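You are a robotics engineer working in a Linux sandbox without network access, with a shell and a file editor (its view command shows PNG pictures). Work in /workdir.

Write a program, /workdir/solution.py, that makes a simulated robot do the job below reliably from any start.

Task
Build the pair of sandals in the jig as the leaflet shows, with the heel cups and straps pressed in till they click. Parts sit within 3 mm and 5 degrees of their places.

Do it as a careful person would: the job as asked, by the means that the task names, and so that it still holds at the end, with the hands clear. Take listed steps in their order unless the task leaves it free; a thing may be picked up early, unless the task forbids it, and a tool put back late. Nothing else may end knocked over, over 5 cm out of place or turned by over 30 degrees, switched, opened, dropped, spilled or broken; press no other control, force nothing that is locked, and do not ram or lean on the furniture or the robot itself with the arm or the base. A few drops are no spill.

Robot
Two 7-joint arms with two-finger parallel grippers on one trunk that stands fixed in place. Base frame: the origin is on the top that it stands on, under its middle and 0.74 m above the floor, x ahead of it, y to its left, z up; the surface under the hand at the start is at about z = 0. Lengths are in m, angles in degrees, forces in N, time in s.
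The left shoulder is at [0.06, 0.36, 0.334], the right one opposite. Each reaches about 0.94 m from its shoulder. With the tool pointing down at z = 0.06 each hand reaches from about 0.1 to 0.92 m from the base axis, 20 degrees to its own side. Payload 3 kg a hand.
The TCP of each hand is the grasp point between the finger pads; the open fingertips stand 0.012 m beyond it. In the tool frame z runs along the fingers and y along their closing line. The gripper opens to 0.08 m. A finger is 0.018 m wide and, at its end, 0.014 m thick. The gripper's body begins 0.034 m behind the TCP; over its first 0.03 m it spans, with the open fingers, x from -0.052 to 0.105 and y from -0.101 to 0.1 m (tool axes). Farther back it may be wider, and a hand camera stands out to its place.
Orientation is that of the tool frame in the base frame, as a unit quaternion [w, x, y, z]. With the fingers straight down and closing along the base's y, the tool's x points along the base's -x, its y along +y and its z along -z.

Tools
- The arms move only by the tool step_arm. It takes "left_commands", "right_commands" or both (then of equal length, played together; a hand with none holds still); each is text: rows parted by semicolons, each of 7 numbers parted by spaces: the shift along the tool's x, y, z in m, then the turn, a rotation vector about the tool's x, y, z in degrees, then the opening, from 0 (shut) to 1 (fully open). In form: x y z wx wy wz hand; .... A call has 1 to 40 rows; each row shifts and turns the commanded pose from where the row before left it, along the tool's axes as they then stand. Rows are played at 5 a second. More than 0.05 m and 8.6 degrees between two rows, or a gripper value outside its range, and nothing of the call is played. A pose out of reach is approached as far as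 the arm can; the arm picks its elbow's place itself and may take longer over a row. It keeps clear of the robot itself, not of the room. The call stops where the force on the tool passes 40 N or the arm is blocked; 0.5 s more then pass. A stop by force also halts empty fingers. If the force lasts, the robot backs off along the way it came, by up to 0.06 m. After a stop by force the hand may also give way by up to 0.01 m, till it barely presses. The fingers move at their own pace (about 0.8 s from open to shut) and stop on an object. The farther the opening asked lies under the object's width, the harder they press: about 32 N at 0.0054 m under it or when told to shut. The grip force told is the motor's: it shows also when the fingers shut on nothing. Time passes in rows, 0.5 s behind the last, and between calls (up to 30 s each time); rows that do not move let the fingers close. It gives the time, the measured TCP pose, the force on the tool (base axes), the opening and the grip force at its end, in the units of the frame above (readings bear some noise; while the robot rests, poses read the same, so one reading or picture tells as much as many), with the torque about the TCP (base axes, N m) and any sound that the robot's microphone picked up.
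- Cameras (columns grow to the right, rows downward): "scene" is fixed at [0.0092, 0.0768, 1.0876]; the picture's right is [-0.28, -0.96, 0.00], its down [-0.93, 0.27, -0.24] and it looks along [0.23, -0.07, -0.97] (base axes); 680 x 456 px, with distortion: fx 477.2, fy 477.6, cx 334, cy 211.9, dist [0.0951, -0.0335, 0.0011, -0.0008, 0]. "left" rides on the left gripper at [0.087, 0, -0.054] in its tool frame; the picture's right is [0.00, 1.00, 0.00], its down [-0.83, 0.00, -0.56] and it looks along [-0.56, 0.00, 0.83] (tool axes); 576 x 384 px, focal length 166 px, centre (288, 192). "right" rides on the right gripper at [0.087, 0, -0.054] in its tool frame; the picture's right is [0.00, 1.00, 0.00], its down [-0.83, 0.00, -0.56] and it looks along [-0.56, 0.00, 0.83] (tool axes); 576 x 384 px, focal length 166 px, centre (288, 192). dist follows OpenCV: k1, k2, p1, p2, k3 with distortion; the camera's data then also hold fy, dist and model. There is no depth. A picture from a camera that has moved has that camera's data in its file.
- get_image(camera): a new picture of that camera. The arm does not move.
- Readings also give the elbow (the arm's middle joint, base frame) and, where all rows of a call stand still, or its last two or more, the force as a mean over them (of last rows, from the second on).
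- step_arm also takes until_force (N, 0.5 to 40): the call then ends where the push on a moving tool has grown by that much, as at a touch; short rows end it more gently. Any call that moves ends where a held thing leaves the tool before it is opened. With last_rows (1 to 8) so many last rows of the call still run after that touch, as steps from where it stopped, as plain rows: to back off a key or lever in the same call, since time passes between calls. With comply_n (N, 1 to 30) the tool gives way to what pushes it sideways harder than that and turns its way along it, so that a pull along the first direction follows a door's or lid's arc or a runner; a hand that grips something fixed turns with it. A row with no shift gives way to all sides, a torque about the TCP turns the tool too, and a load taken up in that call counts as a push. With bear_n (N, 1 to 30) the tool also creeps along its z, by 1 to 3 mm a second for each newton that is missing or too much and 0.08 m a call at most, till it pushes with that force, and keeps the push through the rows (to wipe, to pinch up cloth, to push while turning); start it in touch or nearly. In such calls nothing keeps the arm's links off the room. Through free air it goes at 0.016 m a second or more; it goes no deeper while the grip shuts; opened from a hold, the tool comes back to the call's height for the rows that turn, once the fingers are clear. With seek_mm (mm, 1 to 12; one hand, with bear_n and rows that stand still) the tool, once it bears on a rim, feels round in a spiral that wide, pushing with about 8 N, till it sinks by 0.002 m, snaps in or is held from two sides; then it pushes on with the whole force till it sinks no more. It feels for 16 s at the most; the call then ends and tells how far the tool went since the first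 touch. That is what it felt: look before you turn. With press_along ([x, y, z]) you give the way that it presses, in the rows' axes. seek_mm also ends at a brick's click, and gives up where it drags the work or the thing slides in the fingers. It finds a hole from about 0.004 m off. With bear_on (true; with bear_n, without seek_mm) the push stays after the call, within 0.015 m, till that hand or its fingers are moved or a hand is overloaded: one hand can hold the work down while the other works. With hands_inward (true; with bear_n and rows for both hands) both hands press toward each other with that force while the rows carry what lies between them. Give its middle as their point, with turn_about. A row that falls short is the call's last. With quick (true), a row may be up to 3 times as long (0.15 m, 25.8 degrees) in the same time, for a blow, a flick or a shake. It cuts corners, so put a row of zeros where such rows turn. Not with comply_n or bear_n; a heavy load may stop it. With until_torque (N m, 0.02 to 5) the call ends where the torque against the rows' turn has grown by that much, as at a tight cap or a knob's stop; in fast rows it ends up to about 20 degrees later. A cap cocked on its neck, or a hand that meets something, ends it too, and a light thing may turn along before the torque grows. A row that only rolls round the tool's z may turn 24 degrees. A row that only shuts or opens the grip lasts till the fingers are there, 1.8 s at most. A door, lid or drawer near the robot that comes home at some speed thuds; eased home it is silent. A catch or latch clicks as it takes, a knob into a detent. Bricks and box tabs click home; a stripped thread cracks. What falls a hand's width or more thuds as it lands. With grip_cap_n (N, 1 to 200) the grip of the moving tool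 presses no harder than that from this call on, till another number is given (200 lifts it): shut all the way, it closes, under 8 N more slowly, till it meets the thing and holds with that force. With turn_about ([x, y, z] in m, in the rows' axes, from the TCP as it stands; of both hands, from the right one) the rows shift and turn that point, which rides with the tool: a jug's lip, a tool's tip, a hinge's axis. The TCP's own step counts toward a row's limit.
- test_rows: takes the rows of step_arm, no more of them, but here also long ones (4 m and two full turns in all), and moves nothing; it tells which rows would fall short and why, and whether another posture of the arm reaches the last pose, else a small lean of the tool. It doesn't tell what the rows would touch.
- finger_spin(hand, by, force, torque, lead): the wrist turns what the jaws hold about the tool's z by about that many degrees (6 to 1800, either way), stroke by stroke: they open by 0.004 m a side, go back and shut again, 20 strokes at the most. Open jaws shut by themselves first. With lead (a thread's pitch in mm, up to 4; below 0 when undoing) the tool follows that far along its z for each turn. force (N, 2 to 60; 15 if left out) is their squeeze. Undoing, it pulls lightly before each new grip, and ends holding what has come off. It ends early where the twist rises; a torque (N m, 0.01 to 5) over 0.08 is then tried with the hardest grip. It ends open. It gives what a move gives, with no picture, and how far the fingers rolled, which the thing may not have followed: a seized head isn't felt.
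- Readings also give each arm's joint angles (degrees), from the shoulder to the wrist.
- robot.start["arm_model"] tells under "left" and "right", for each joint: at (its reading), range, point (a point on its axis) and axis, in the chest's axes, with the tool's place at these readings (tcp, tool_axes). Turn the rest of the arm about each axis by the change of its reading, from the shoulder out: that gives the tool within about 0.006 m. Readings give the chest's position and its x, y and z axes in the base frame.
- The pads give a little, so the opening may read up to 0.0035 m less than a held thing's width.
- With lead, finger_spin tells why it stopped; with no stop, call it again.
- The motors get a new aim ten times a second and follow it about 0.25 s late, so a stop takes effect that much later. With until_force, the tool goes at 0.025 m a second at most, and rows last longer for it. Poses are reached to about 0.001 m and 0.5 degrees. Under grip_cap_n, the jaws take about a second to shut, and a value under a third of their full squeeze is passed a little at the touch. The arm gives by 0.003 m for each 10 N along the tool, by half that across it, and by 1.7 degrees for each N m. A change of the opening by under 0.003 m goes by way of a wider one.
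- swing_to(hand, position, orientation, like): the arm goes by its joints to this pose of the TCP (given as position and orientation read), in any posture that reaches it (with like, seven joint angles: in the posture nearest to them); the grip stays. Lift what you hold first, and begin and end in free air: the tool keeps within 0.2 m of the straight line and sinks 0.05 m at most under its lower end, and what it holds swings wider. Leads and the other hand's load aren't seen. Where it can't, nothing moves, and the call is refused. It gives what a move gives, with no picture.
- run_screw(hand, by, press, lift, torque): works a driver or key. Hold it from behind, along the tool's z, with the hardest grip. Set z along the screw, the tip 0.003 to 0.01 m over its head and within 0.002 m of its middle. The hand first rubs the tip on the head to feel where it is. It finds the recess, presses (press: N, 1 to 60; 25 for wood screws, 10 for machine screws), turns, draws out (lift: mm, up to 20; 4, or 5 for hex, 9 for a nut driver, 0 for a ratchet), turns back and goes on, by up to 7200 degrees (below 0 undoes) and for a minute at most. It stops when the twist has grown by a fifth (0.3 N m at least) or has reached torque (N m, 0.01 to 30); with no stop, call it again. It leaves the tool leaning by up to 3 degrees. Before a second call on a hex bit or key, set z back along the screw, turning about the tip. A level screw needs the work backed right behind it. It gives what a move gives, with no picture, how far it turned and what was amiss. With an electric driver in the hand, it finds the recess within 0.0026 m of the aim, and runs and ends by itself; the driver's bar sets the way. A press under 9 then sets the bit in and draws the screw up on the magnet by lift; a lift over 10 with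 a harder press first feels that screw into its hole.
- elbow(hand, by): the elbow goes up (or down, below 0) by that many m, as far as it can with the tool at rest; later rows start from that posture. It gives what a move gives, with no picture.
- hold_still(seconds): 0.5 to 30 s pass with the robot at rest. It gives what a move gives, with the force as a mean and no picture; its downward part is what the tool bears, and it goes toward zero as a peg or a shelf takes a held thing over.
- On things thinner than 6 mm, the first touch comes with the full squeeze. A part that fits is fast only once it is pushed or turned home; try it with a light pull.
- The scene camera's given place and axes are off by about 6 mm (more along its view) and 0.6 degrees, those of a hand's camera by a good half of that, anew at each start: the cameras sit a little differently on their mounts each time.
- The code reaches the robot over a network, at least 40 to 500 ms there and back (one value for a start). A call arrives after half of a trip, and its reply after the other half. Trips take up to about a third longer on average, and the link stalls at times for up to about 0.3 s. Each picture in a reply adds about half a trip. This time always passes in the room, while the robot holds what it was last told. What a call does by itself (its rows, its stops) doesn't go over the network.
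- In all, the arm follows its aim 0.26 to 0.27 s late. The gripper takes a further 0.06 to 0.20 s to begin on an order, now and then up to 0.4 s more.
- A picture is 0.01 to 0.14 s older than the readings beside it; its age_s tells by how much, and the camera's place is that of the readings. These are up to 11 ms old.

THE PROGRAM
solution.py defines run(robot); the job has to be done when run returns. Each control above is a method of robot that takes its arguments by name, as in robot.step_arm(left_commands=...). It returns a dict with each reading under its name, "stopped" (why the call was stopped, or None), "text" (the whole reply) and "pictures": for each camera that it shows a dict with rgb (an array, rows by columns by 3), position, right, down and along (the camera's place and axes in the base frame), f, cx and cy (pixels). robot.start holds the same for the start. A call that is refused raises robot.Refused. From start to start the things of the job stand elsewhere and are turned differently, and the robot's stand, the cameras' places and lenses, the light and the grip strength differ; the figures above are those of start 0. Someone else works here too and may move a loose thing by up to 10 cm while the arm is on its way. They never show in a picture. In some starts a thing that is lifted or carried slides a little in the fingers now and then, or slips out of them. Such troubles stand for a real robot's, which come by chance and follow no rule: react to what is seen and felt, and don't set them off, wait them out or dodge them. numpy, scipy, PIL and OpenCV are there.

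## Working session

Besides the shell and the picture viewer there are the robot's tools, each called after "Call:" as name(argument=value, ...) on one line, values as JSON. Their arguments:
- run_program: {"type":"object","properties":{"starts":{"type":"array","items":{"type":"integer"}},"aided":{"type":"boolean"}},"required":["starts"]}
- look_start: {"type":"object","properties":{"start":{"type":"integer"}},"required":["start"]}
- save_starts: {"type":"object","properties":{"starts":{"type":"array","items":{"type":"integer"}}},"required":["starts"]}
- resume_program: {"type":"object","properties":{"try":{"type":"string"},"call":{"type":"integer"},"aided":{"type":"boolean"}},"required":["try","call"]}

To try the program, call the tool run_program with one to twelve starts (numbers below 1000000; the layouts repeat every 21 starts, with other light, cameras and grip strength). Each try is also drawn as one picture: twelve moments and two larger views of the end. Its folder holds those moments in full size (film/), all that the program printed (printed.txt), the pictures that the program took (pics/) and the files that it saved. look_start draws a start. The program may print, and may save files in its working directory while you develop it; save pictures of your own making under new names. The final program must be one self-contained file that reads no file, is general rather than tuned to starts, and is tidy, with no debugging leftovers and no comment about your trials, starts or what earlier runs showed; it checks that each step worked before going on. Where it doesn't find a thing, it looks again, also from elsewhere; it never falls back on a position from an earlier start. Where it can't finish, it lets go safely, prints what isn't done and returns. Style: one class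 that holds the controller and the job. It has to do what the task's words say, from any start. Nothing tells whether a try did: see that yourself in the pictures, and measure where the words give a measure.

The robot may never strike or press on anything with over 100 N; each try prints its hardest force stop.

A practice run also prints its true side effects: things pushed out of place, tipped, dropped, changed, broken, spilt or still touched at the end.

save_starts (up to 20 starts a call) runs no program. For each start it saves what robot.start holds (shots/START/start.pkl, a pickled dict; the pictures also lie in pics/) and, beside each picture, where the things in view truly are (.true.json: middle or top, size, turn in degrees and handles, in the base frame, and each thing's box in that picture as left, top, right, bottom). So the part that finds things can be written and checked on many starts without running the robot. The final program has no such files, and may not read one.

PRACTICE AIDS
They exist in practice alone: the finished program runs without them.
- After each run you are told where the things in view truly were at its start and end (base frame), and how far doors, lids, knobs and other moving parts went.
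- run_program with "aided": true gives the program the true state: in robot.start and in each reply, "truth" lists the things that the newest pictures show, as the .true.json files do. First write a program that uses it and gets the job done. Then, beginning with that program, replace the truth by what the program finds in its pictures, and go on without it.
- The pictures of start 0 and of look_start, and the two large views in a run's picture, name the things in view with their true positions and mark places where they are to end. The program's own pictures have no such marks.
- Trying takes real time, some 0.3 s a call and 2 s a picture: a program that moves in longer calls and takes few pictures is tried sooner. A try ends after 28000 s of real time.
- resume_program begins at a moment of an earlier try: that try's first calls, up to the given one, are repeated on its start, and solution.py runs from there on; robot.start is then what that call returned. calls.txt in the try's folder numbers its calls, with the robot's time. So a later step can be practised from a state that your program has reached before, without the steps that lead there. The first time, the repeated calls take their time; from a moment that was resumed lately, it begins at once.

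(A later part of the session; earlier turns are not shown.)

View /workdir/v/m0.png

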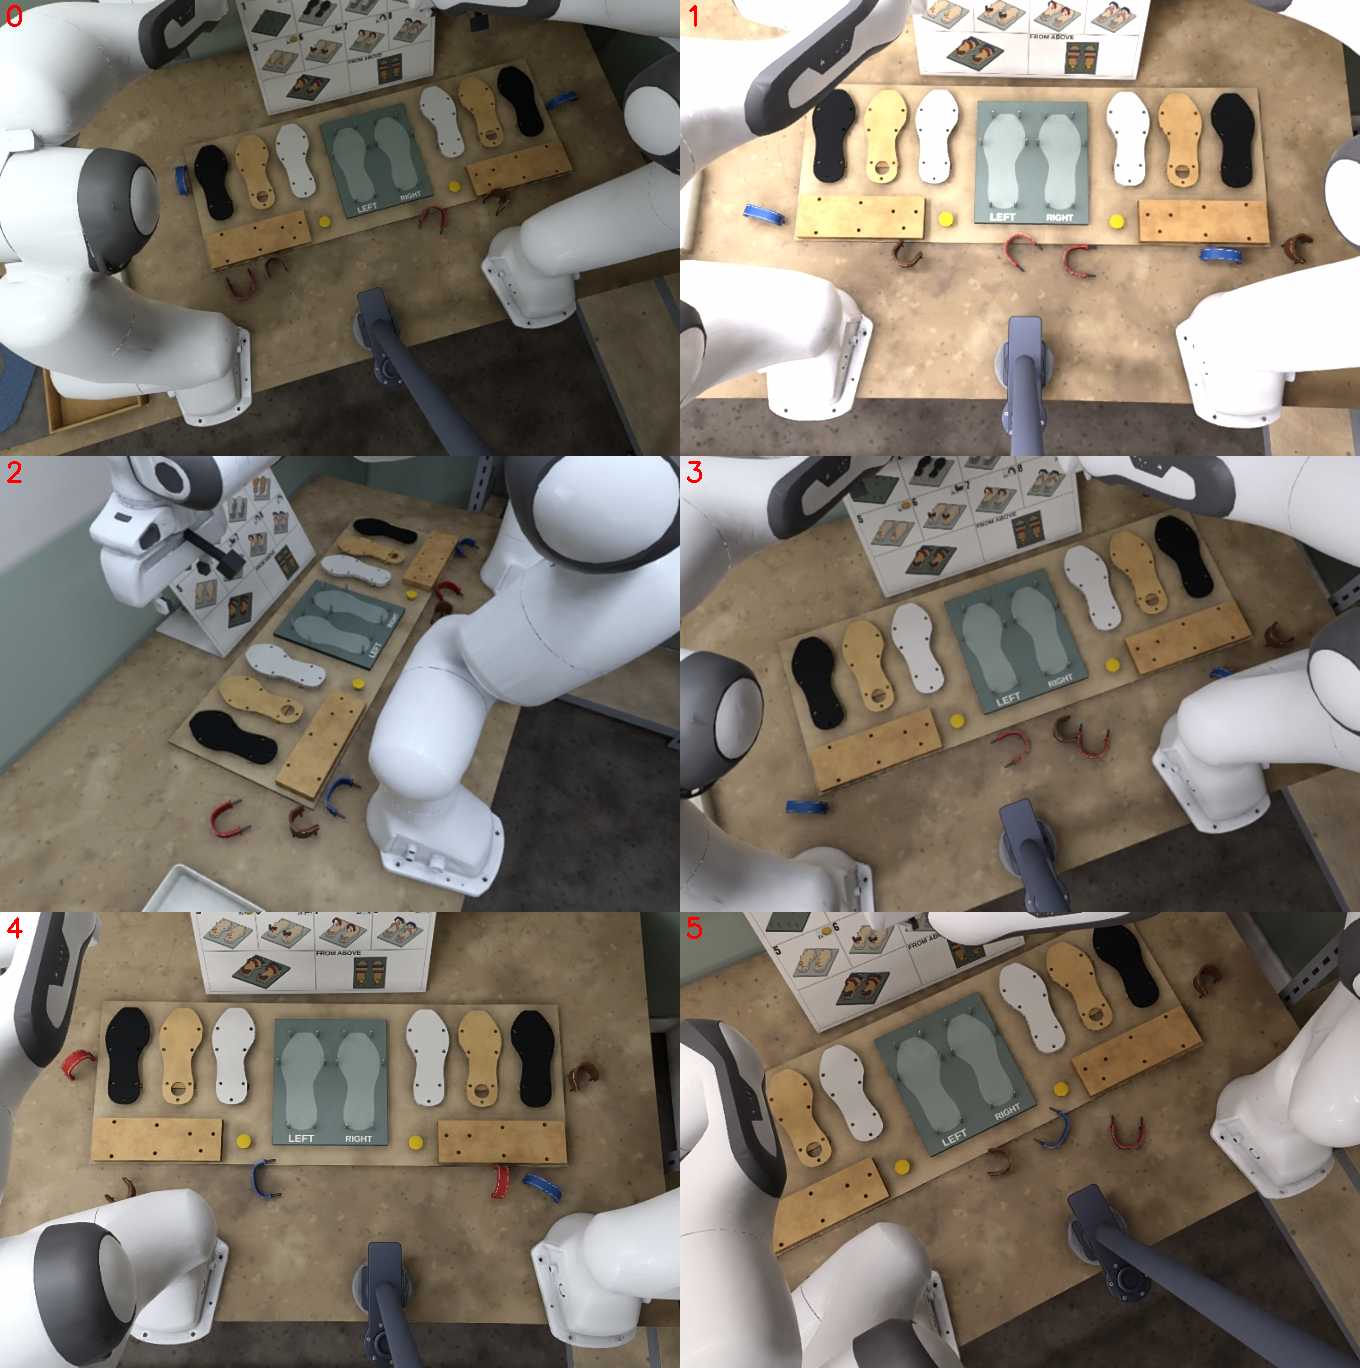

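View /workdir/v/m6.png

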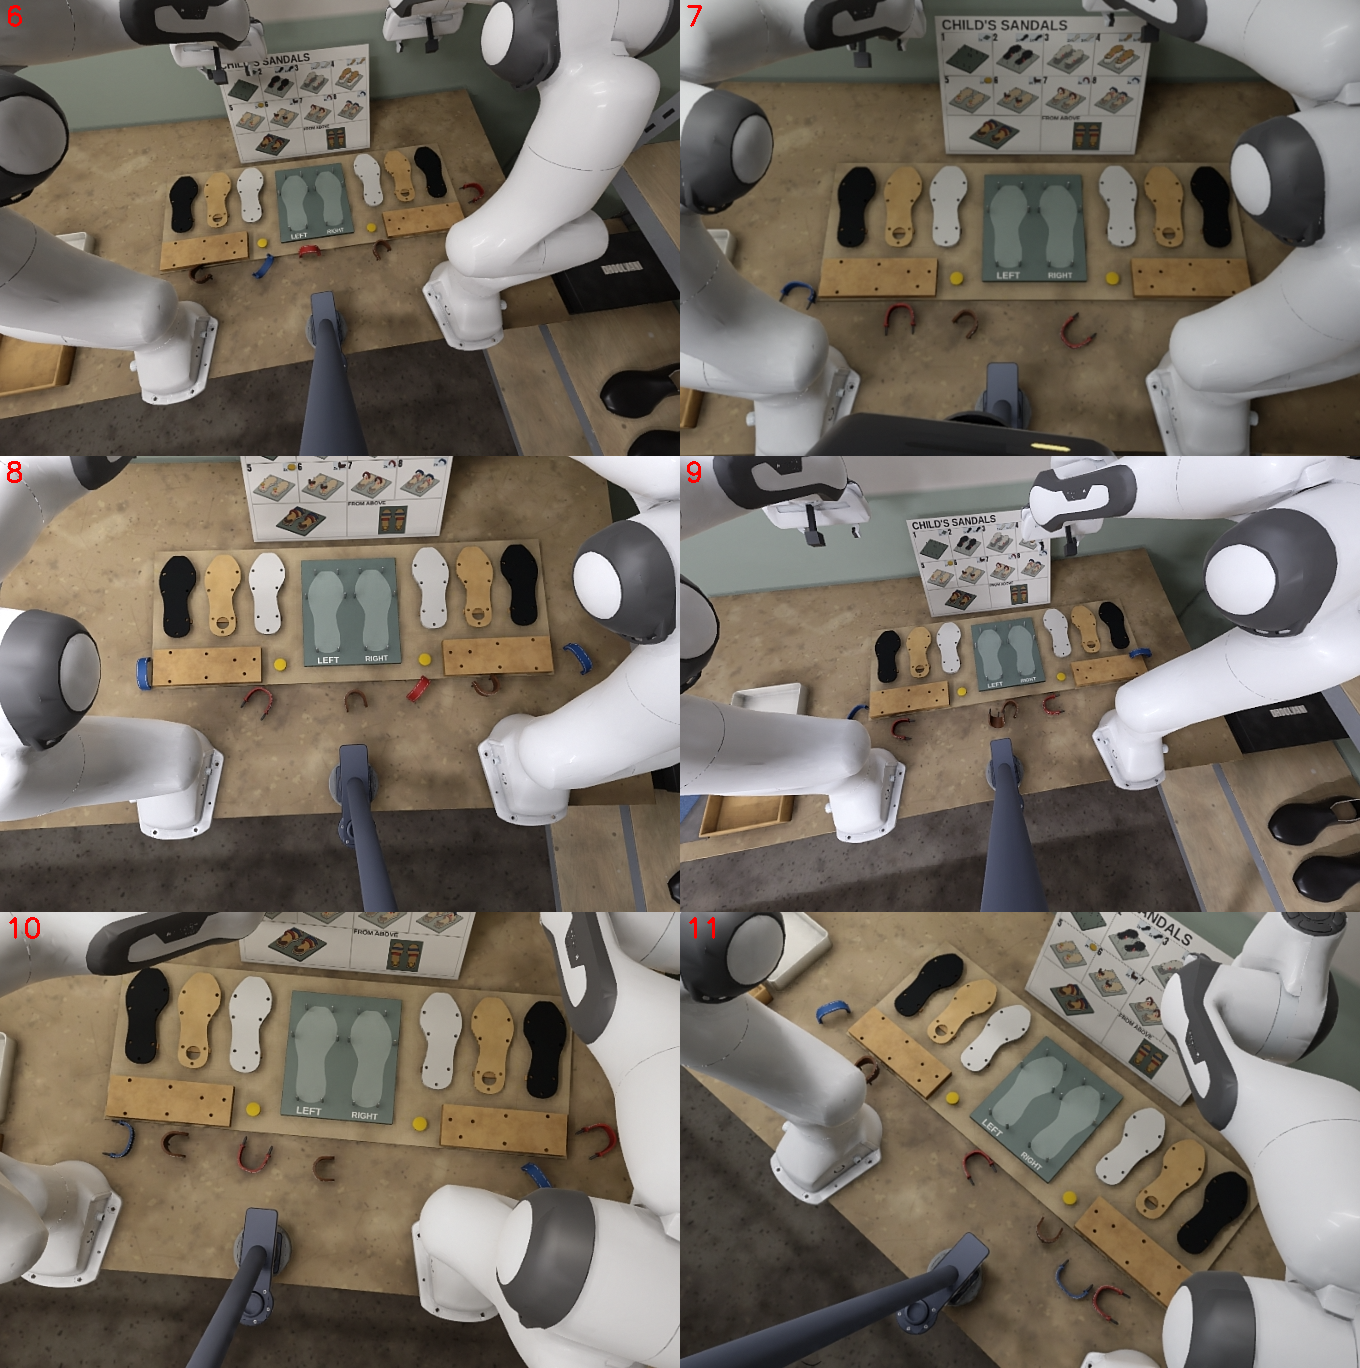

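View /workdir/v/m12.png

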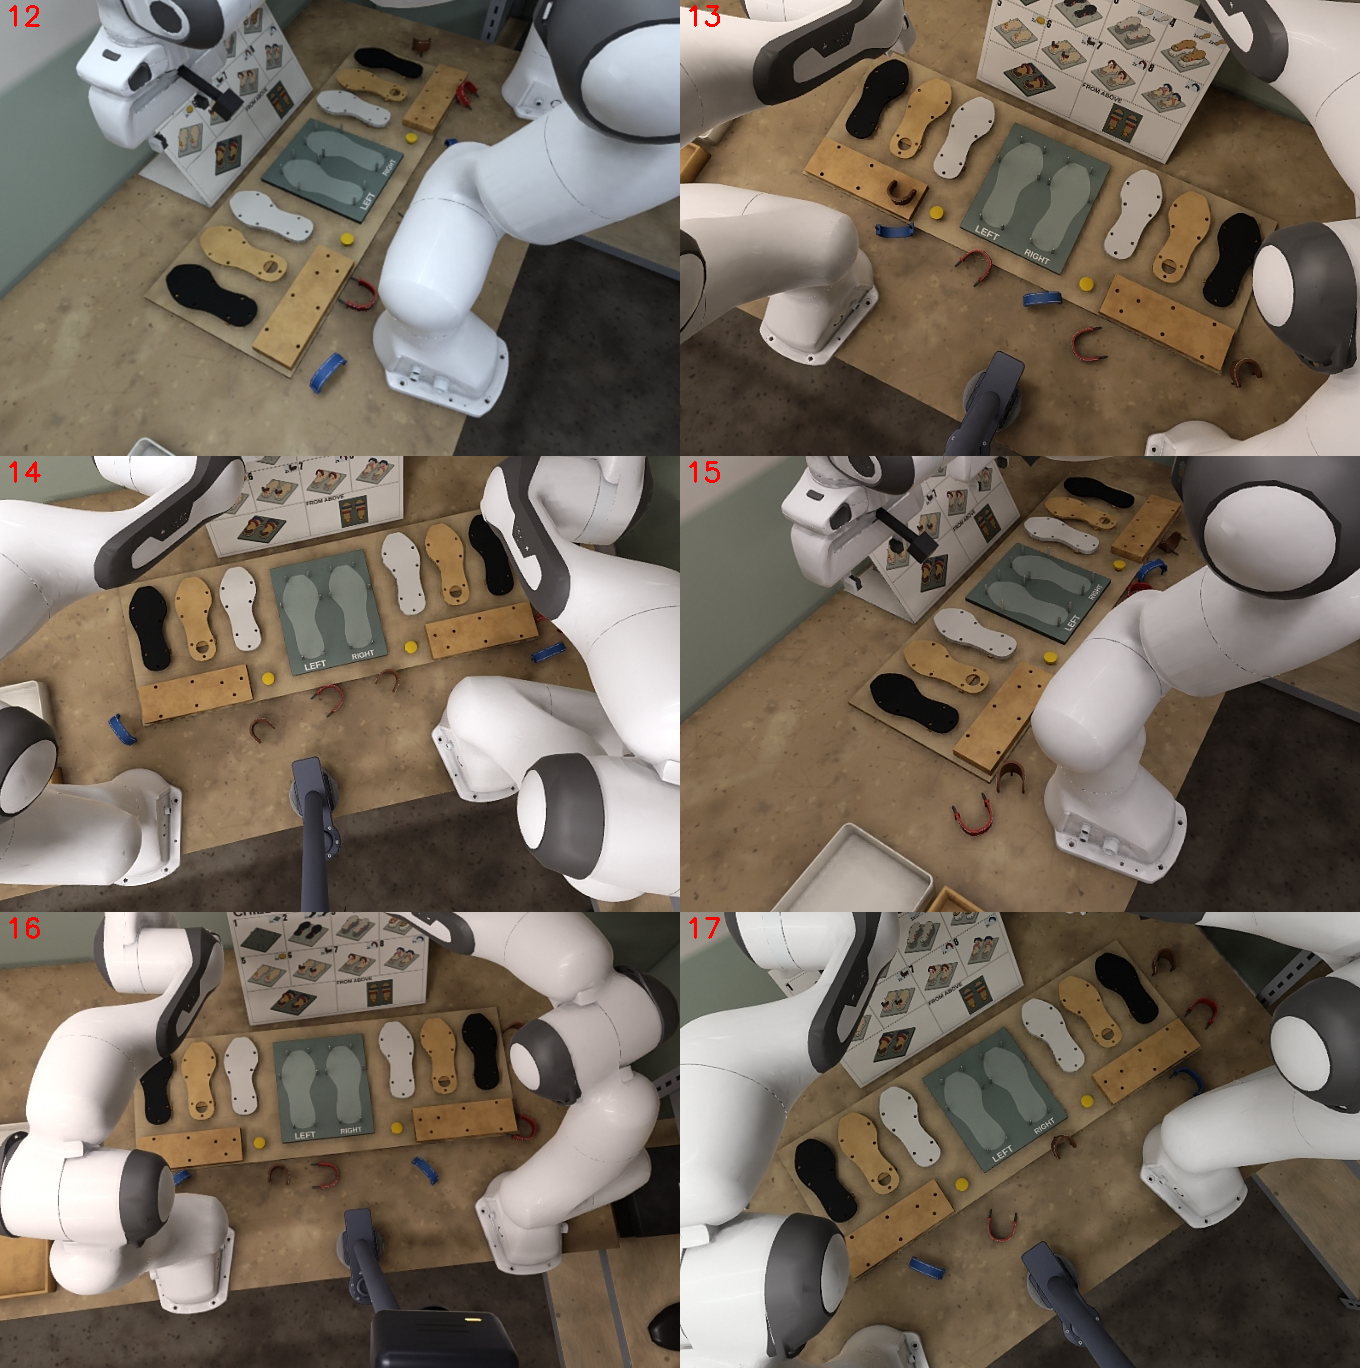

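```bash
mkdir -p /workdir/dev && cd /workdir && cat > dev/base.py <<'EOF'
import math, pickle
import numpy as np
import cv2
from scipy.spatial.transform import Rotation as Rot

DOWN = np.array([[-1., 0, 0], [0, 1, 0], [0, 0, -1]])
def rz(a): return Rot.from_euler('z', a, degrees=True).as_matrix()
def ry(a): return Rot.from_euler('y', a, degrees=True).as_matrix()
def rx(a): return Rot.from_euler('x', a, degrees=True).as_matrix()
def q2m(q): return Rot.from_quat([q[1], q[2], q[3], q[0]]).as_matrix()
def m2q(m):
    q = Rot.from_matrix(m).as_quat(); return [float(q[3]), float(q[0]), float(q[1]), float(q[2])]

class B:
    def __init__(s, robot):
        s.r = robot; s.last = dict(robot.start); s.n = 0
        s.op = {h: min(1.0, robot.start.get(h + '_grip_width', 0.08) / 0.08) for h in ('left', 'right')}
        s.truth = robot.start.get('truth')
    def take(s, rep):
        s.last.update(rep)
        if rep.get('truth'): s.truth = rep['truth']
        return rep
    def pose(s, h): return np.array(s.last[h + '_position']), q2m(s.last[h + '_orientation'])
    def rows(s, p0, R0, way, step=0.04, turn=8.0):
        out = []
        for p1, R1, op in way:
            rv = Rot.from_matrix(R0.T @ R1).as_rotvec()
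            n = max(1, math.ceil(np.linalg.norm(p1 - p0) / step), math.ceil(np.degrees(np.linalg.norm(rv)) / turn))
            d = (p1 - p0) / n
            for i in range(n):
                Ri = R0 @ Rot.from_rotvec(rv * i / n).as_matrix()
                out.append(list(Ri.T @ d) + list(np.degrees(rv) / n) + [op])
            p0, R0 = p1, R1
        return out
    def txt(s, rows): return ';'.join(' '.join('%.5f' % v for v in r) for r in rows)
    def go(s, h, p=None, R=None, op=None, step=0.04, turn=8.0, pad=0, **kw):
        p0, R0 = s.pose(h)
        p = p0 if p is None else np.array(p, float); R = R0 if R is None else R
        if op is not None: s.op[h] = op
        rows = s.rows(p0, R0, [(p, R, s.op[h])], step, turn) + [[0] * 6 + [s.op[h]]] * pad
        for i in range(0, len(rows), 40):
            rep = s.take(s.r.step_arm(**{h + '_commands': s.txt(rows[i:i + 40])}, **kw))
            if rep['stopped']: print('STOP', rep['stopped']); break
        q, Q = s.pose(h)
        print(h, 'go', np.round(p, 4), 'err mm', np.round((q - p) * 1e3, 1), 'deg %.2f' % np.degrees(Rot.from_matrix(Q.T @ R).magnitude()),
              'F', rep[h + '_force'], 'T', rep[h + '_torque'], 'w', rep[h + '_grip_width'], rep[h + '_finger_force'], 'J', rep[h + '_joint angles'], 't', rep['time_s'], {k: v for k, v in rep.items() if 'sound' in k or 'hear' in k})
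        return rep
    def shot(s, cam, name):
        rep = s.r.get_image(camera=cam)
        if rep.get('truth'): s.truth = rep['truth']
        pic = rep['pictures'][cam]
        with open('%s.pkl' % name, 'wb') as f: pickle.dump({'pic': pic, 'truth': rep.get('truth'), 'last': {k: v for k, v in s.last.items() if k != 'pictures'}}, f)
        return pic
    def thing(s, name, near=None):
        t = s.truth['things'] if isinstance(s.truth, dict) else s.truth
        t = [a for a in t if a['name'] == name]
        if near is not None: t.sort(key=lambda a: np.linalg.norm(np.array(a['centre'][:2]) - near[:2]))
        return t[0] if t else None
EOF
cat > dev/e1.py <<'EOF'
def run(robot):
    b = B(robot)
    print(robot.start.keys()); print(robot.start['truth'])
    rep = b.go('left', [0.40, 0.33, 0.33], DOWN)
    print(rep.keys()); print(rep['text']); print(rep['pictures'].keys() if rep.get('pictures') else None)
    b.go('right', [0.40, -0.226, 0.33], DOWN)
    R = ry(-38) @ DOWN
    for k, (y, z) in enumerate([(-0.14, 0.27), (-0.05, 0.27), (0.04, 0.27), (0.13, 0.27), (0.13, 0.19), (0.04, 0.19), (-0.05, 0.19), (-0.14, 0.19), (-0.09, 0.12), (0.09, 0.12)]):
        x = 0.545 + z * 0.36 - 0.075
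        b.go('right', [x, y, z], R)
        rep = robot.get_image(camera='right')
        if k == 0: print(rep.keys(), rep['text'])
        b.shot('right', 'leaf%d' % k) if False else None
EOF
cat dev/base.py dev/e1.py > solution.py
```

```text
(no output)
```

Call:
run_program(starts=[1], aided=true)

```text
start 1: the program ran to its end; ended at 26 s after 22 calls; force stops 0; side effects: none; picture: runs/003_start1/film.png
truly, at the start (base frame, m): left sandal outsole middle [0.412, 0.365, 0.02], turned 0.0 degrees; left sandal midsole middle [0.412, 0.17, 0.022], turned 0.0 degrees; left sandal footbed middle [0.412, 0.268, 0.02], turned 0.0 degrees; heel cushion middle [0.252, 0.145, 0.021], turned -90.0 degrees; right sandal outsole middle [0.412, -0.385, 0.02], turned 0.0 degrees; right sandal midsole middle [0.412, -0.19, 0.022], turned 0.0 degrees; right sandal footbed middle [0.412, -0.288, 0.02], turned 0.0 degrees; heel cushion middle [0.252, -0.165, 0.021], turned -90.0 degrees; heel cup middle [0.184, 0.213, 0.025], turned -31.0 degrees; instep strap middle [0.198, 0.008, 0.016], turned 0.0 degrees; toe strap middle [0.255, 0.473, 0.023], turned -15.0 degrees; heel cup middle [0.209, -0.477, 0.025], turned -113.0 degrees; instep strap middle [0.181, -0.099, 0.01], turned -92.0 degrees; toe strap middle [0.191, -0.347, 0.023], turned 175.0 degrees; sandal leaflet middle [0.639, -0.002, 0.133], turned -91.0 degrees; sandal jig middle [0.367, -0.01, 0.03], turned -90.0 degrees
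truly, at the end (base frame, m): left sandal outsole middle [0.412, 0.365, 0.02], turned 0.0 degrees; left sandal midsole middle [0.412, 0.17, 0.022], turned 0.0 degrees; left sandal footbed middle [0.412, 0.268, 0.02], turned 0.0 degrees; heel cushion middle [0.252, 0.145, 0.021], turned -90.0 degrees; right sandal outsole middle [0.412, -0.385, 0.02], turned 0.0 degrees; right sandal midsole middle [0.412, -0.19, 0.022], turned 0.0 degrees; right sandal footbed middle [0.412, -0.288, 0.02], turned 0.0 degrees; heel cushion middle [0.252, -0.165, 0.021], turned -90.0 degrees; heel cup middle [0.184, 0.213, 0.025], turned -31.0 degrees; instep strap middle [0.198, 0.008, 0.016], turned 0.0 degrees; toe strap middle [0.255, 0.473, 0.023], turned -15.0 degrees; instep strap middle [0.181, -0.099, 0.01], turned -92.0 degrees; toe strap middle [0.191, -0.347, 0.023], turned 175.0 degrees; sandal leaflet middle [0.639, -0.002, 0.133], turned -91.0 degrees; sandal jig middle [0.367, -0.01, 0.03], turned -90.0 degrees; sandal board middle [0.367, -0.01, 0.015], turned -90.0 degrees
63.2, 3.2]
left_elbow: [-0.0668, 0.3605, 0.6371]
right_position: [0.5925, -0.2259, 0.3192]
right_orientation: [0.0, 0.0, 1.0, 0.0]
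right_force: [0.3, -1.1, -0.5]
right_torque: [0.02, 0.02, -0.01]
right_grip_width: 0.08
right_finger_force: 0.1
right_joint angles: [9.4, 1.0, 4.8, 119.3, -0.1, 59.7, 14.2]
right_elbow: [0.1457, -0.3404, 0.6475]
left joints allow a turn about the tool's z of: [270.0, -170.0]
chest position: [-0.0001, 0.0, 0.3339]
chest axes: [[1.0, 0.0, 0.0], [0.0, 1.0, 0.0], [0.0, 0.0, 1.0]]
None
right go [ 0.4   -0.226  0.33 ] err mm [-1.7 -0.6 -0.9] deg 0.34 F [0.0, -0.1, -0.1] T [-0.04, 0.02, -0.01] w 0.08 0.2 J [13.3, -33.3, 7.7, 151.1, 4.7, 61.8, 17.5] t 3.2 {}
right go [ 0.5672 -0.14    0.27  ] err mm [ 1.3  1.1 -1.8] deg 0.46 F [-0.3, 0.6, 0.1] T [-0.01, 0.0, -0.03] w 0.08 0.1 J [-16.4, -1.9, 36.4, 139.7, -61.6, 12.7, 77.8] t 5.2 {}
dict_keys(['stopped', 'text', 'taken', 'truth', 'pictures']) taken
right go [ 0.5672 -0.05    0.27  ] err mm [ 0.2 -1.4  2.2] deg 0.08 F [0.2, 0.8, 0.5] T [0.01, -0.03, -0.02] w 0.08 0.0 J [-9.7, 5.3, 41.1, 130.7, -64.6, 24.0, 86.1] t 7.3 {}
right go [0.5672 0.04   0.27  ] err mm [-1.5  0.  -0.5] deg 0.14 F [0.1, 0.2, 0.3] T [0.06, 0.03, -0.02] w 0.08 0.1 J [-2.5, 17.2, 45.7, 118.6, -69.1, 37.6, 92.2] t 9.3 {}
right go [0.5672 0.13   0.27  ] err mm [0.3 0.7 0.9] deg 0.14 F [-0.1, 0.2, -0.7] T [0.0, -0.01, 0.02] w 0.08 0.1 J [9.9, 29.1, 44.2, 103.4, -70.7, 49.1, 92.9] t 11.3 {}
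right go [0.5384 0.13   0.19  ] err mm [0.5 0.3 0.2] deg 0.21 F [0.4, -0.3, -0.3] T [0.03, 0.02, 0.02] w 0.08 0.1 J [12.9, 33.8, 41.3, 107.8, -80.9, 46.9, 104.9] t 13.3 {}
right go [0.5384 0.04   0.19  ] err mm [ 1.9  0.  -0.4] deg 0.31 F [0.0, 0.1, 0.6] T [0.01, 0.05, -0.02] w 0.08 0.0 J [3.9, 23.1, 39.6, 121.6, -83.1, 36.3, 107.0] t 15.4 {}
right go [ 0.5384 -0.05    0.19  ] err mm [-0.5 -2.1 -0.2] deg 0.46 F [0.3, -0.2, -0.3] T [0.01, 0.04, 0.0] w 0.08 0.1 J [-3.6, 13.1, 36.0, 132.8, -87.9, 25.2, 108.6] t 17.4 {}
right go [ 0.5384 -0.14    0.19  ] err mm [-0.9  2.7 -0.7] deg 0.25 F [-0.3, -0.9, 0.7] T [0.02, -0.03, 0.0] w 0.08 0.0 J [-9.7, 6.6, 30.8, 139.5, -95.6, 15.7, 110.7] t 19.6 {}
right go [ 0.5132 -0.09    0.12  ] err mm [0.7 0.3 1.8] deg 0.42 F [0.1, 0.1, 0.8] T [0.03, 0.02, 0.04] w 0.08 0.1 J [-34.2, 33.5, 64.9, 138.2, -111.6, 43.2, 118.4] t 21.9 {}
right go [0.5132 0.09   0.12  ] err mm [-1.3 -2.   0.2] deg 0.40 F [-0.2, -0.4, 0.2] T [0.04, 0.01, -0.02] w 0.08 0.0 J [-5.9, 48.4, 60.2, 116.9, -103.2, 58.4, 115.3] t 25.1 {}
```

```bash
cd /workdir && ls runs/003_start1 runs/003_start1/pics; head -c 3500 runs/003_start1/printed.txt | tail -c 900; cat runs/003_start1/calls.txt | cut -c1-200 | head; python3 -c "
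import cv2,glob,numpy as np
fs=sorted(glob.glob('runs/003_start1/pics/*right.png'))
print(fs)
ims=[cv2.imread(f)[::-1,::-1] for f in fs[-10:]]
cv2.imwrite('v/a.png',np.vstack([np.hstack(ims[i:i+2]) for i in range(0,10,2)]))
"
```

```text
runs/003_start1:
calls.txt
film
film.png
pics
printed.txt
solution.py

runs/003_start1/pics:
000_left.json
000_left.png
000_right.json
000_right.png
000_scene.json
000_scene.png
005_right.json
005_right.png
007_right.json
007_right.png
009_right.json
009_right.png
012_right.json
012_right.png
014_right.json
014_right.png
016_right.json
016_right.png
019_right.json
019_right.png
021_right.json
021_right.png
023_right.json
023_right.png
026_right.json
026_right.png
[0.367, -0.01, 0.03], 'size': [0.21, 0.24, 0.041], 'yaw': -90.0, 'tilt': 0, 'foot_top_z': [0.009, 0.05]}]
left go [0.4  0.33 0.33] err mm [ 1.2  0.5 -0.6] deg 0.28 F [0.3, 0.4, 0.4] T [-0.02, 0.01, 0.04] w 0.0801 0.0 J [2.0, -37.4, 2.6, 154.1, 2.0, 63.2, 3.2] t 1.4 {}
dict_keys(['stopped', 'text', 'time_s', 'left_position', 'left_orientation', 'left_force', 'left_torque', 'left_grip_width', 'left_finger_force', 'left_joint angles', 'left_elbow', 'right_position', 'right_orientation', 'right_force', 'right_torque', 'right_grip_width', 'right_finger_force', 'right_joint angles', 'right_elbow', "left joints allow a turn about the tool's z of", 'chest position', 'chest axes', 'truth', 'pictures'])
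time_s: 1.4
left_position: [0.4012, 0.3305, 0.3294]
left_orientation: [0.001, 0.001, 1.0, -0.002]
left_force: [0.3, 0.4, 0.4]
left_torque: [-0.02, 0.01, 0.04]
left_grip_width: 0.0801
left_finger_fo1 1.4 s step_arm
2 3.2 s step_arm
3 5.2 s step_arm
4 5.6 s get_image
5 7.3 s step_arm
6 7.7 s get_image
7 9.3 s step_arm
8 9.7 s get_image
9 11.3 s step_arm
10 11.7 s get_image
['runs/003_start1/pics/000_right.png', 'runs/003_start1/pics/005_right.png', 'runs/003_start1/pics/007_right.png', 'runs/003_start1/pics/009_right.png', 'runs/003_start1/pics/012_right.png', 'runs/003_start1/pics/014_right.png', 'runs/003_start1/pics/016_right.png', 'runs/003_start1/pics/019_right.png', 'runs/003_start1/pics/021_right.png', 'runs/003_start1/pics/023_right.png', 'runs/003_start1/pics/026_right.png']
```

View /workdir/v/a.png

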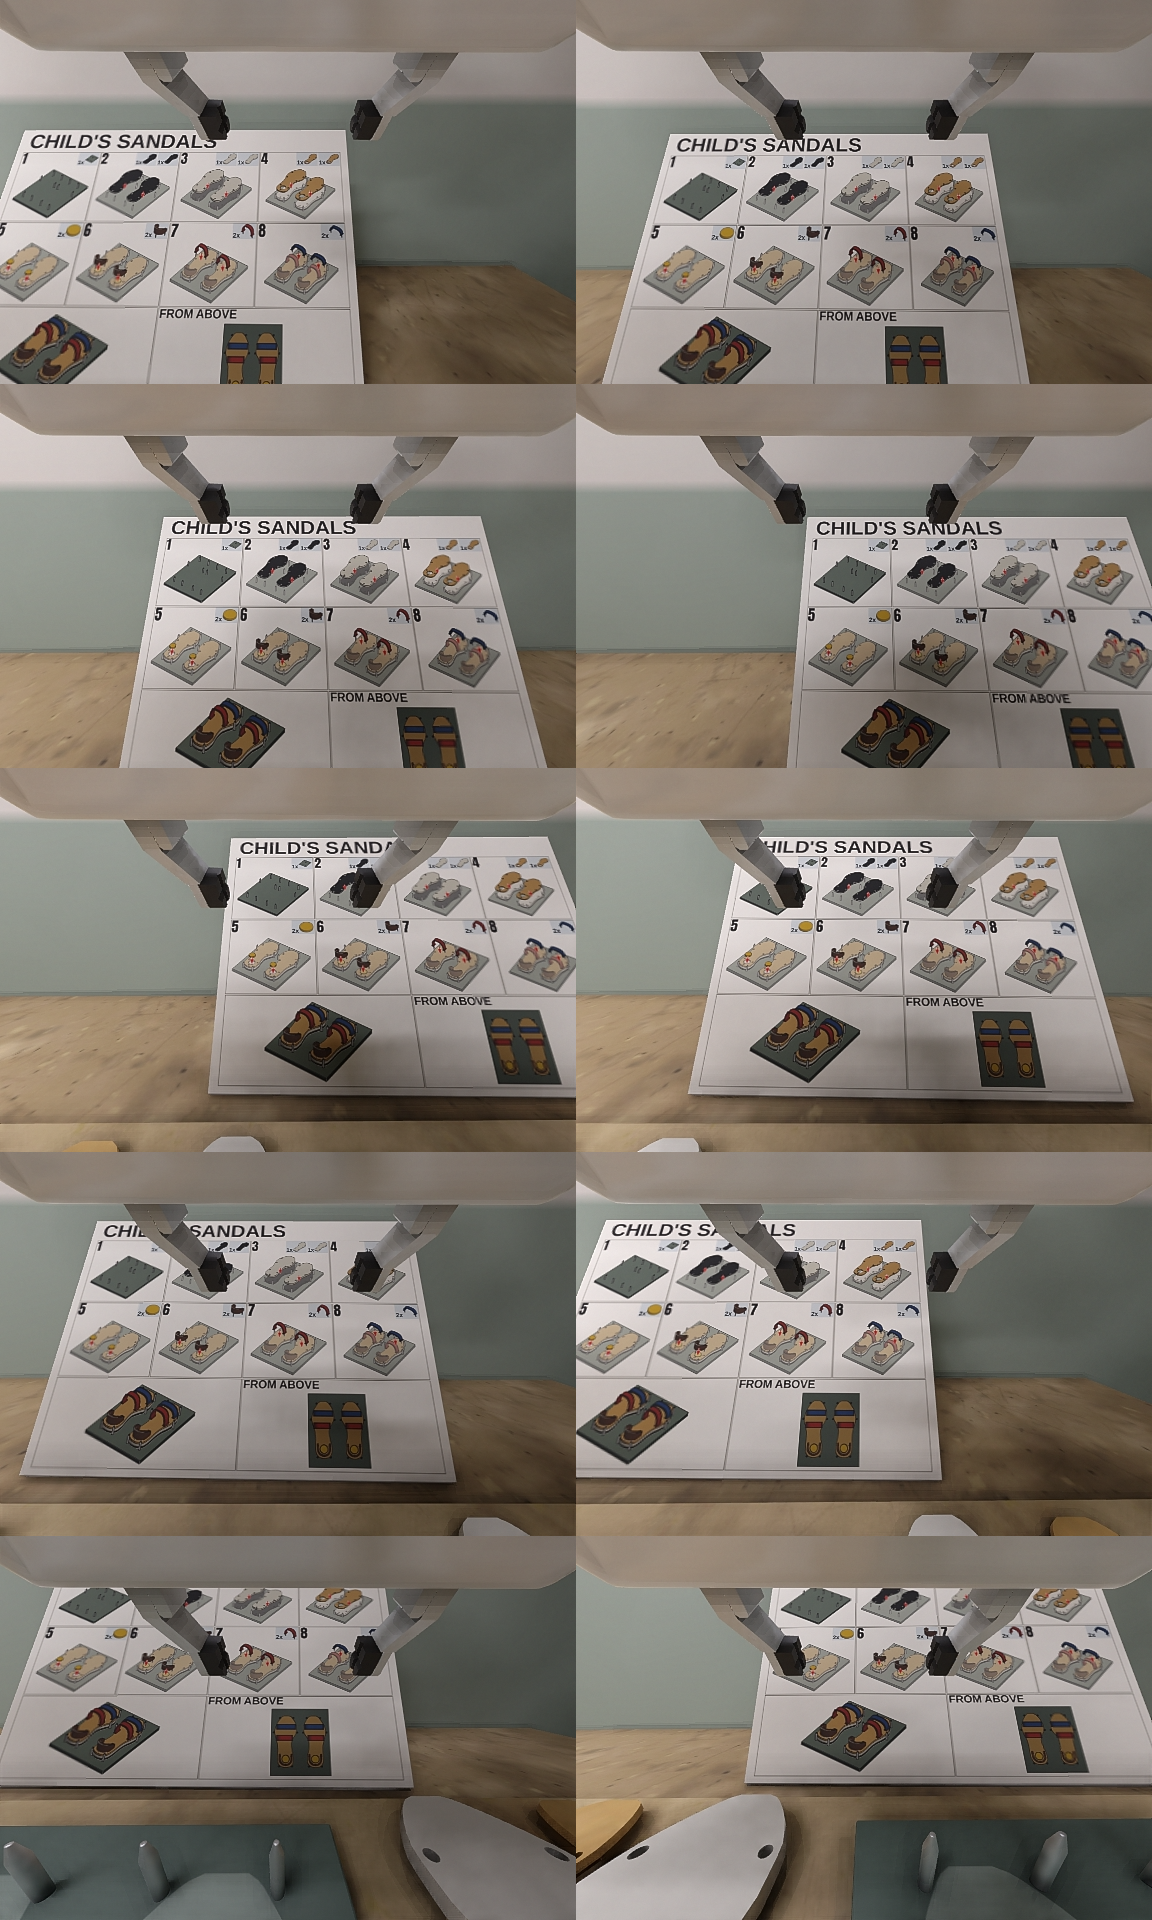

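```bash
cd /workdir && python3 -c "
import cv2,glob,numpy as np
a=cv2.imread('runs/003_start1/pics/009_right.png')[::-1,::-1][135:320,130:530]
b=cv2.imread('runs/003_start1/pics/026_right.png')[::-1,::-1][75:260,150:550]
cv2.imwrite('v/a.png',np.vstack([cv2.resize(x,None,fx=3.6,fy=3.6,interpolation=cv2.INTER_CUBIC) for x in (a,b)]))
"
```

```text
(no output)
```

View /workdir/v/a.png

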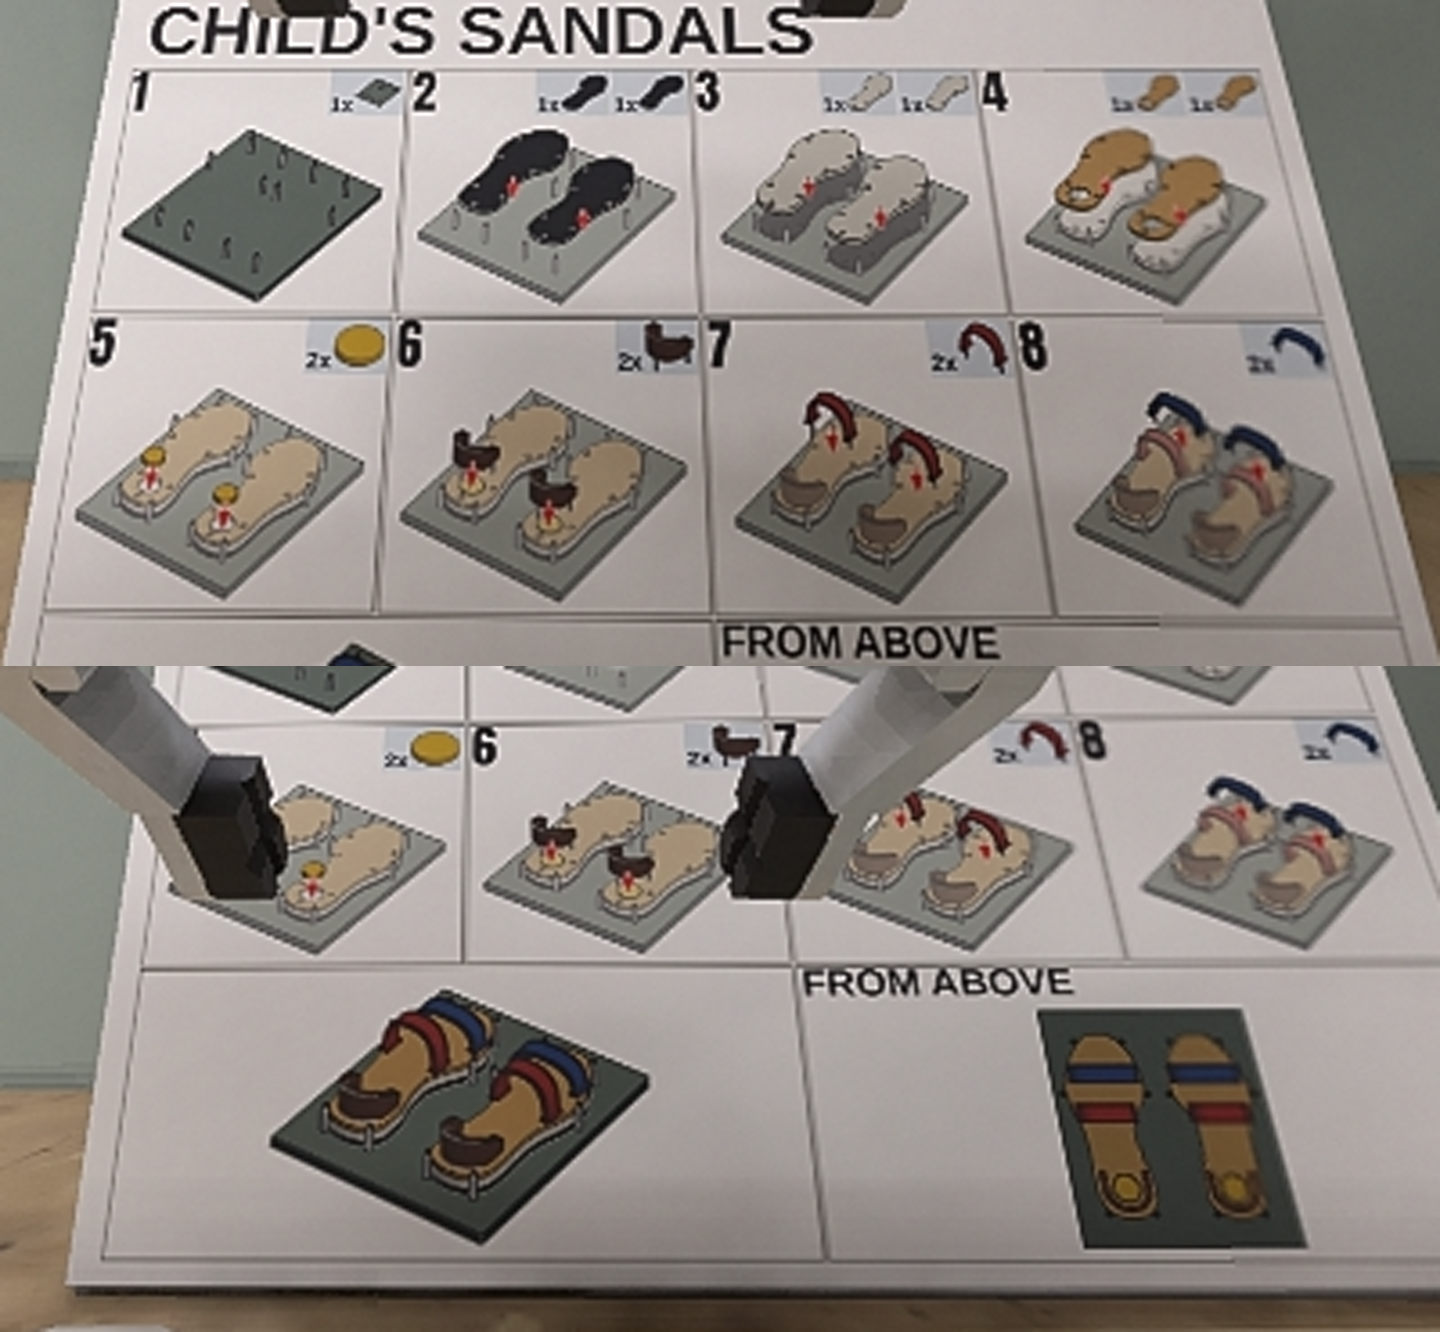

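View /workdir/runs/003_start1/film.png

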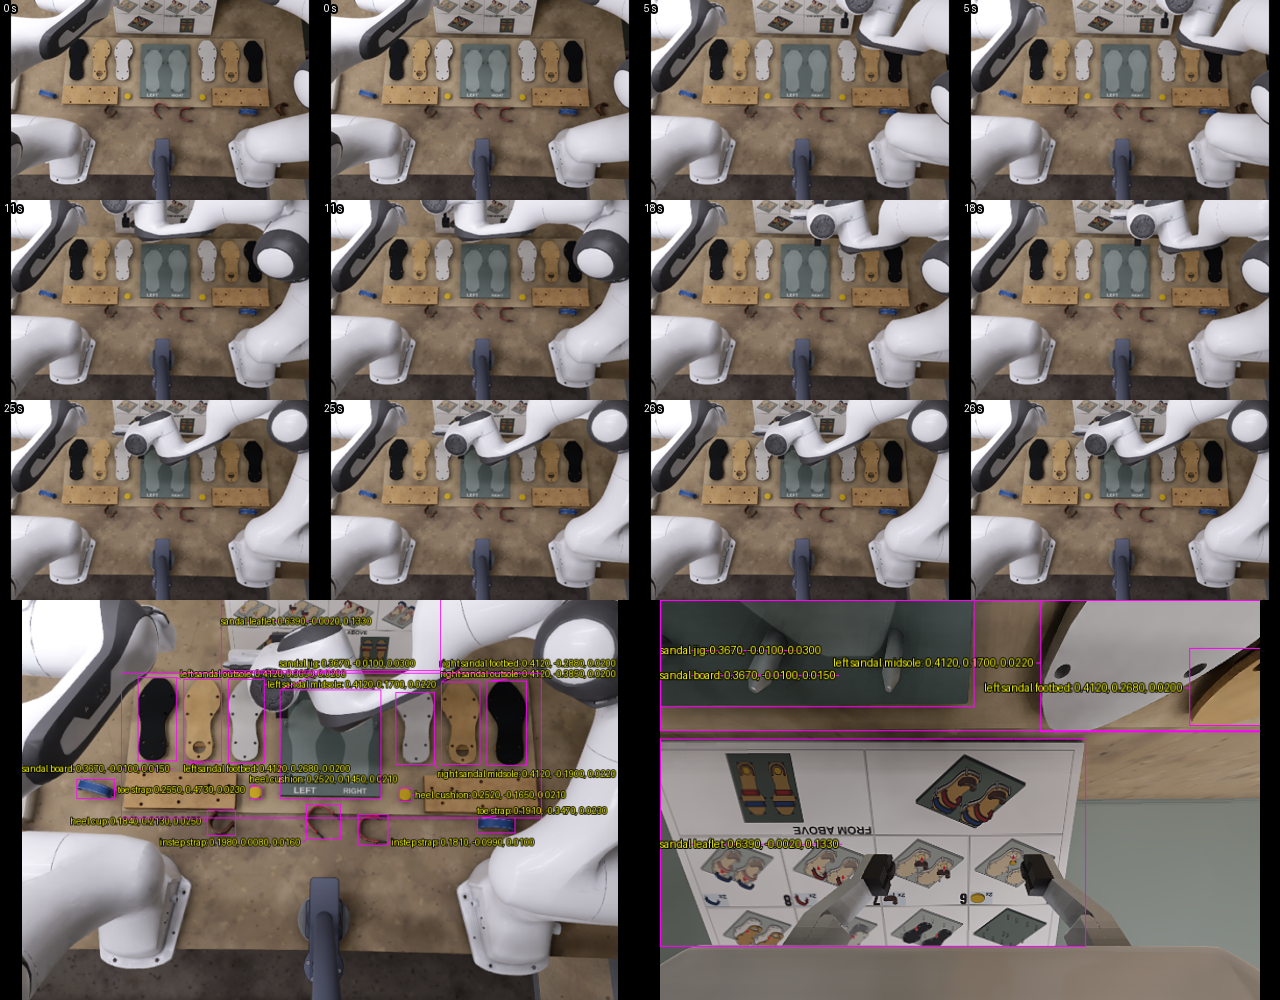

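```bash
cd /workdir && cat > dev/e2.py <<'EOF'
def run(robot):
    b = B(robot)
    b.go('left', [0.40, 0.40, 0.25], DOWN)
    b.go('right', [0.40, -0.226, 0.25], DOWN)
    k = 0
    def look(h, p, R, nm):
        b.go(h, p, R, pad=2)
        b.shot(h, nm)
    T = ry(34) @ DOWN
    for i, p in enumerate([[0.45, -0.19, 0.06], [0.45, -0.288, 0.06], [0.45, -0.385, 0.06], [0.32, -0.3, 0.07], [0.43, -0.06, 0.09], [0.43, 0.04, 0.09]]):
        look('right', p, T, 'top%d' % i)
    for i, p in enumerate([[0.36, -0.06, 0.08], [0.44, -0.06, 0.08], [0.44, -0.19, 0.05],[0.36, -0.288, 0.05]]):
        look('right', p, DOWN, 'dn%d' % i)
    b.go('right', [0.36, -0.288, 0.12])
    b.go('right', [0.3, -0.1, 0.12])
    look('right', [0.24, -0.099, 0.05], DOWN, 'ins0')
    look('right', [0.24, 0.008, 0.06], DOWN, 'ins1')
    look('right', [0.181, -0.04, 0.06], rz(90) @ DOWN, 'ins2')
    look('right', [0.181, -0.1, 0.05], rz(90) @ DOWN, 'ins3')
    b.go('right', [0.3, -0.1, 0.15], DOWN)
    b.go('right', [0.4, -0.3, 0.25], DOWN)
    b.go('left', [0.33, 0.25, 0.15], DOWN)
    look('left', [0.27, 0.213, 0.08], DOWN, 'cup0')
    look('left', [0.21, 0.16, 0.08], rz(-60) @ DOWN, 'cup1')
    look('left', [0.2, 0.21, 0.08], rz(-90) @ DOWN, 'cup2')
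    b.go('left', [0.33, 0.25, 0.15], DOWN)
    look('left', [0.31, 0.473, 0.07], DOWN, 'toe0')
    look('left', [0.27, 0.50, 0.07], rz(75) @ DOWN, 'toe1')
    look('left', [0.27, 0.54, 0.04], rz(75) @ DOWN, 'toe2') if False else None
EOF
cat dev/base.py dev/e2.py > solution.py
```

```text
(no output)
```

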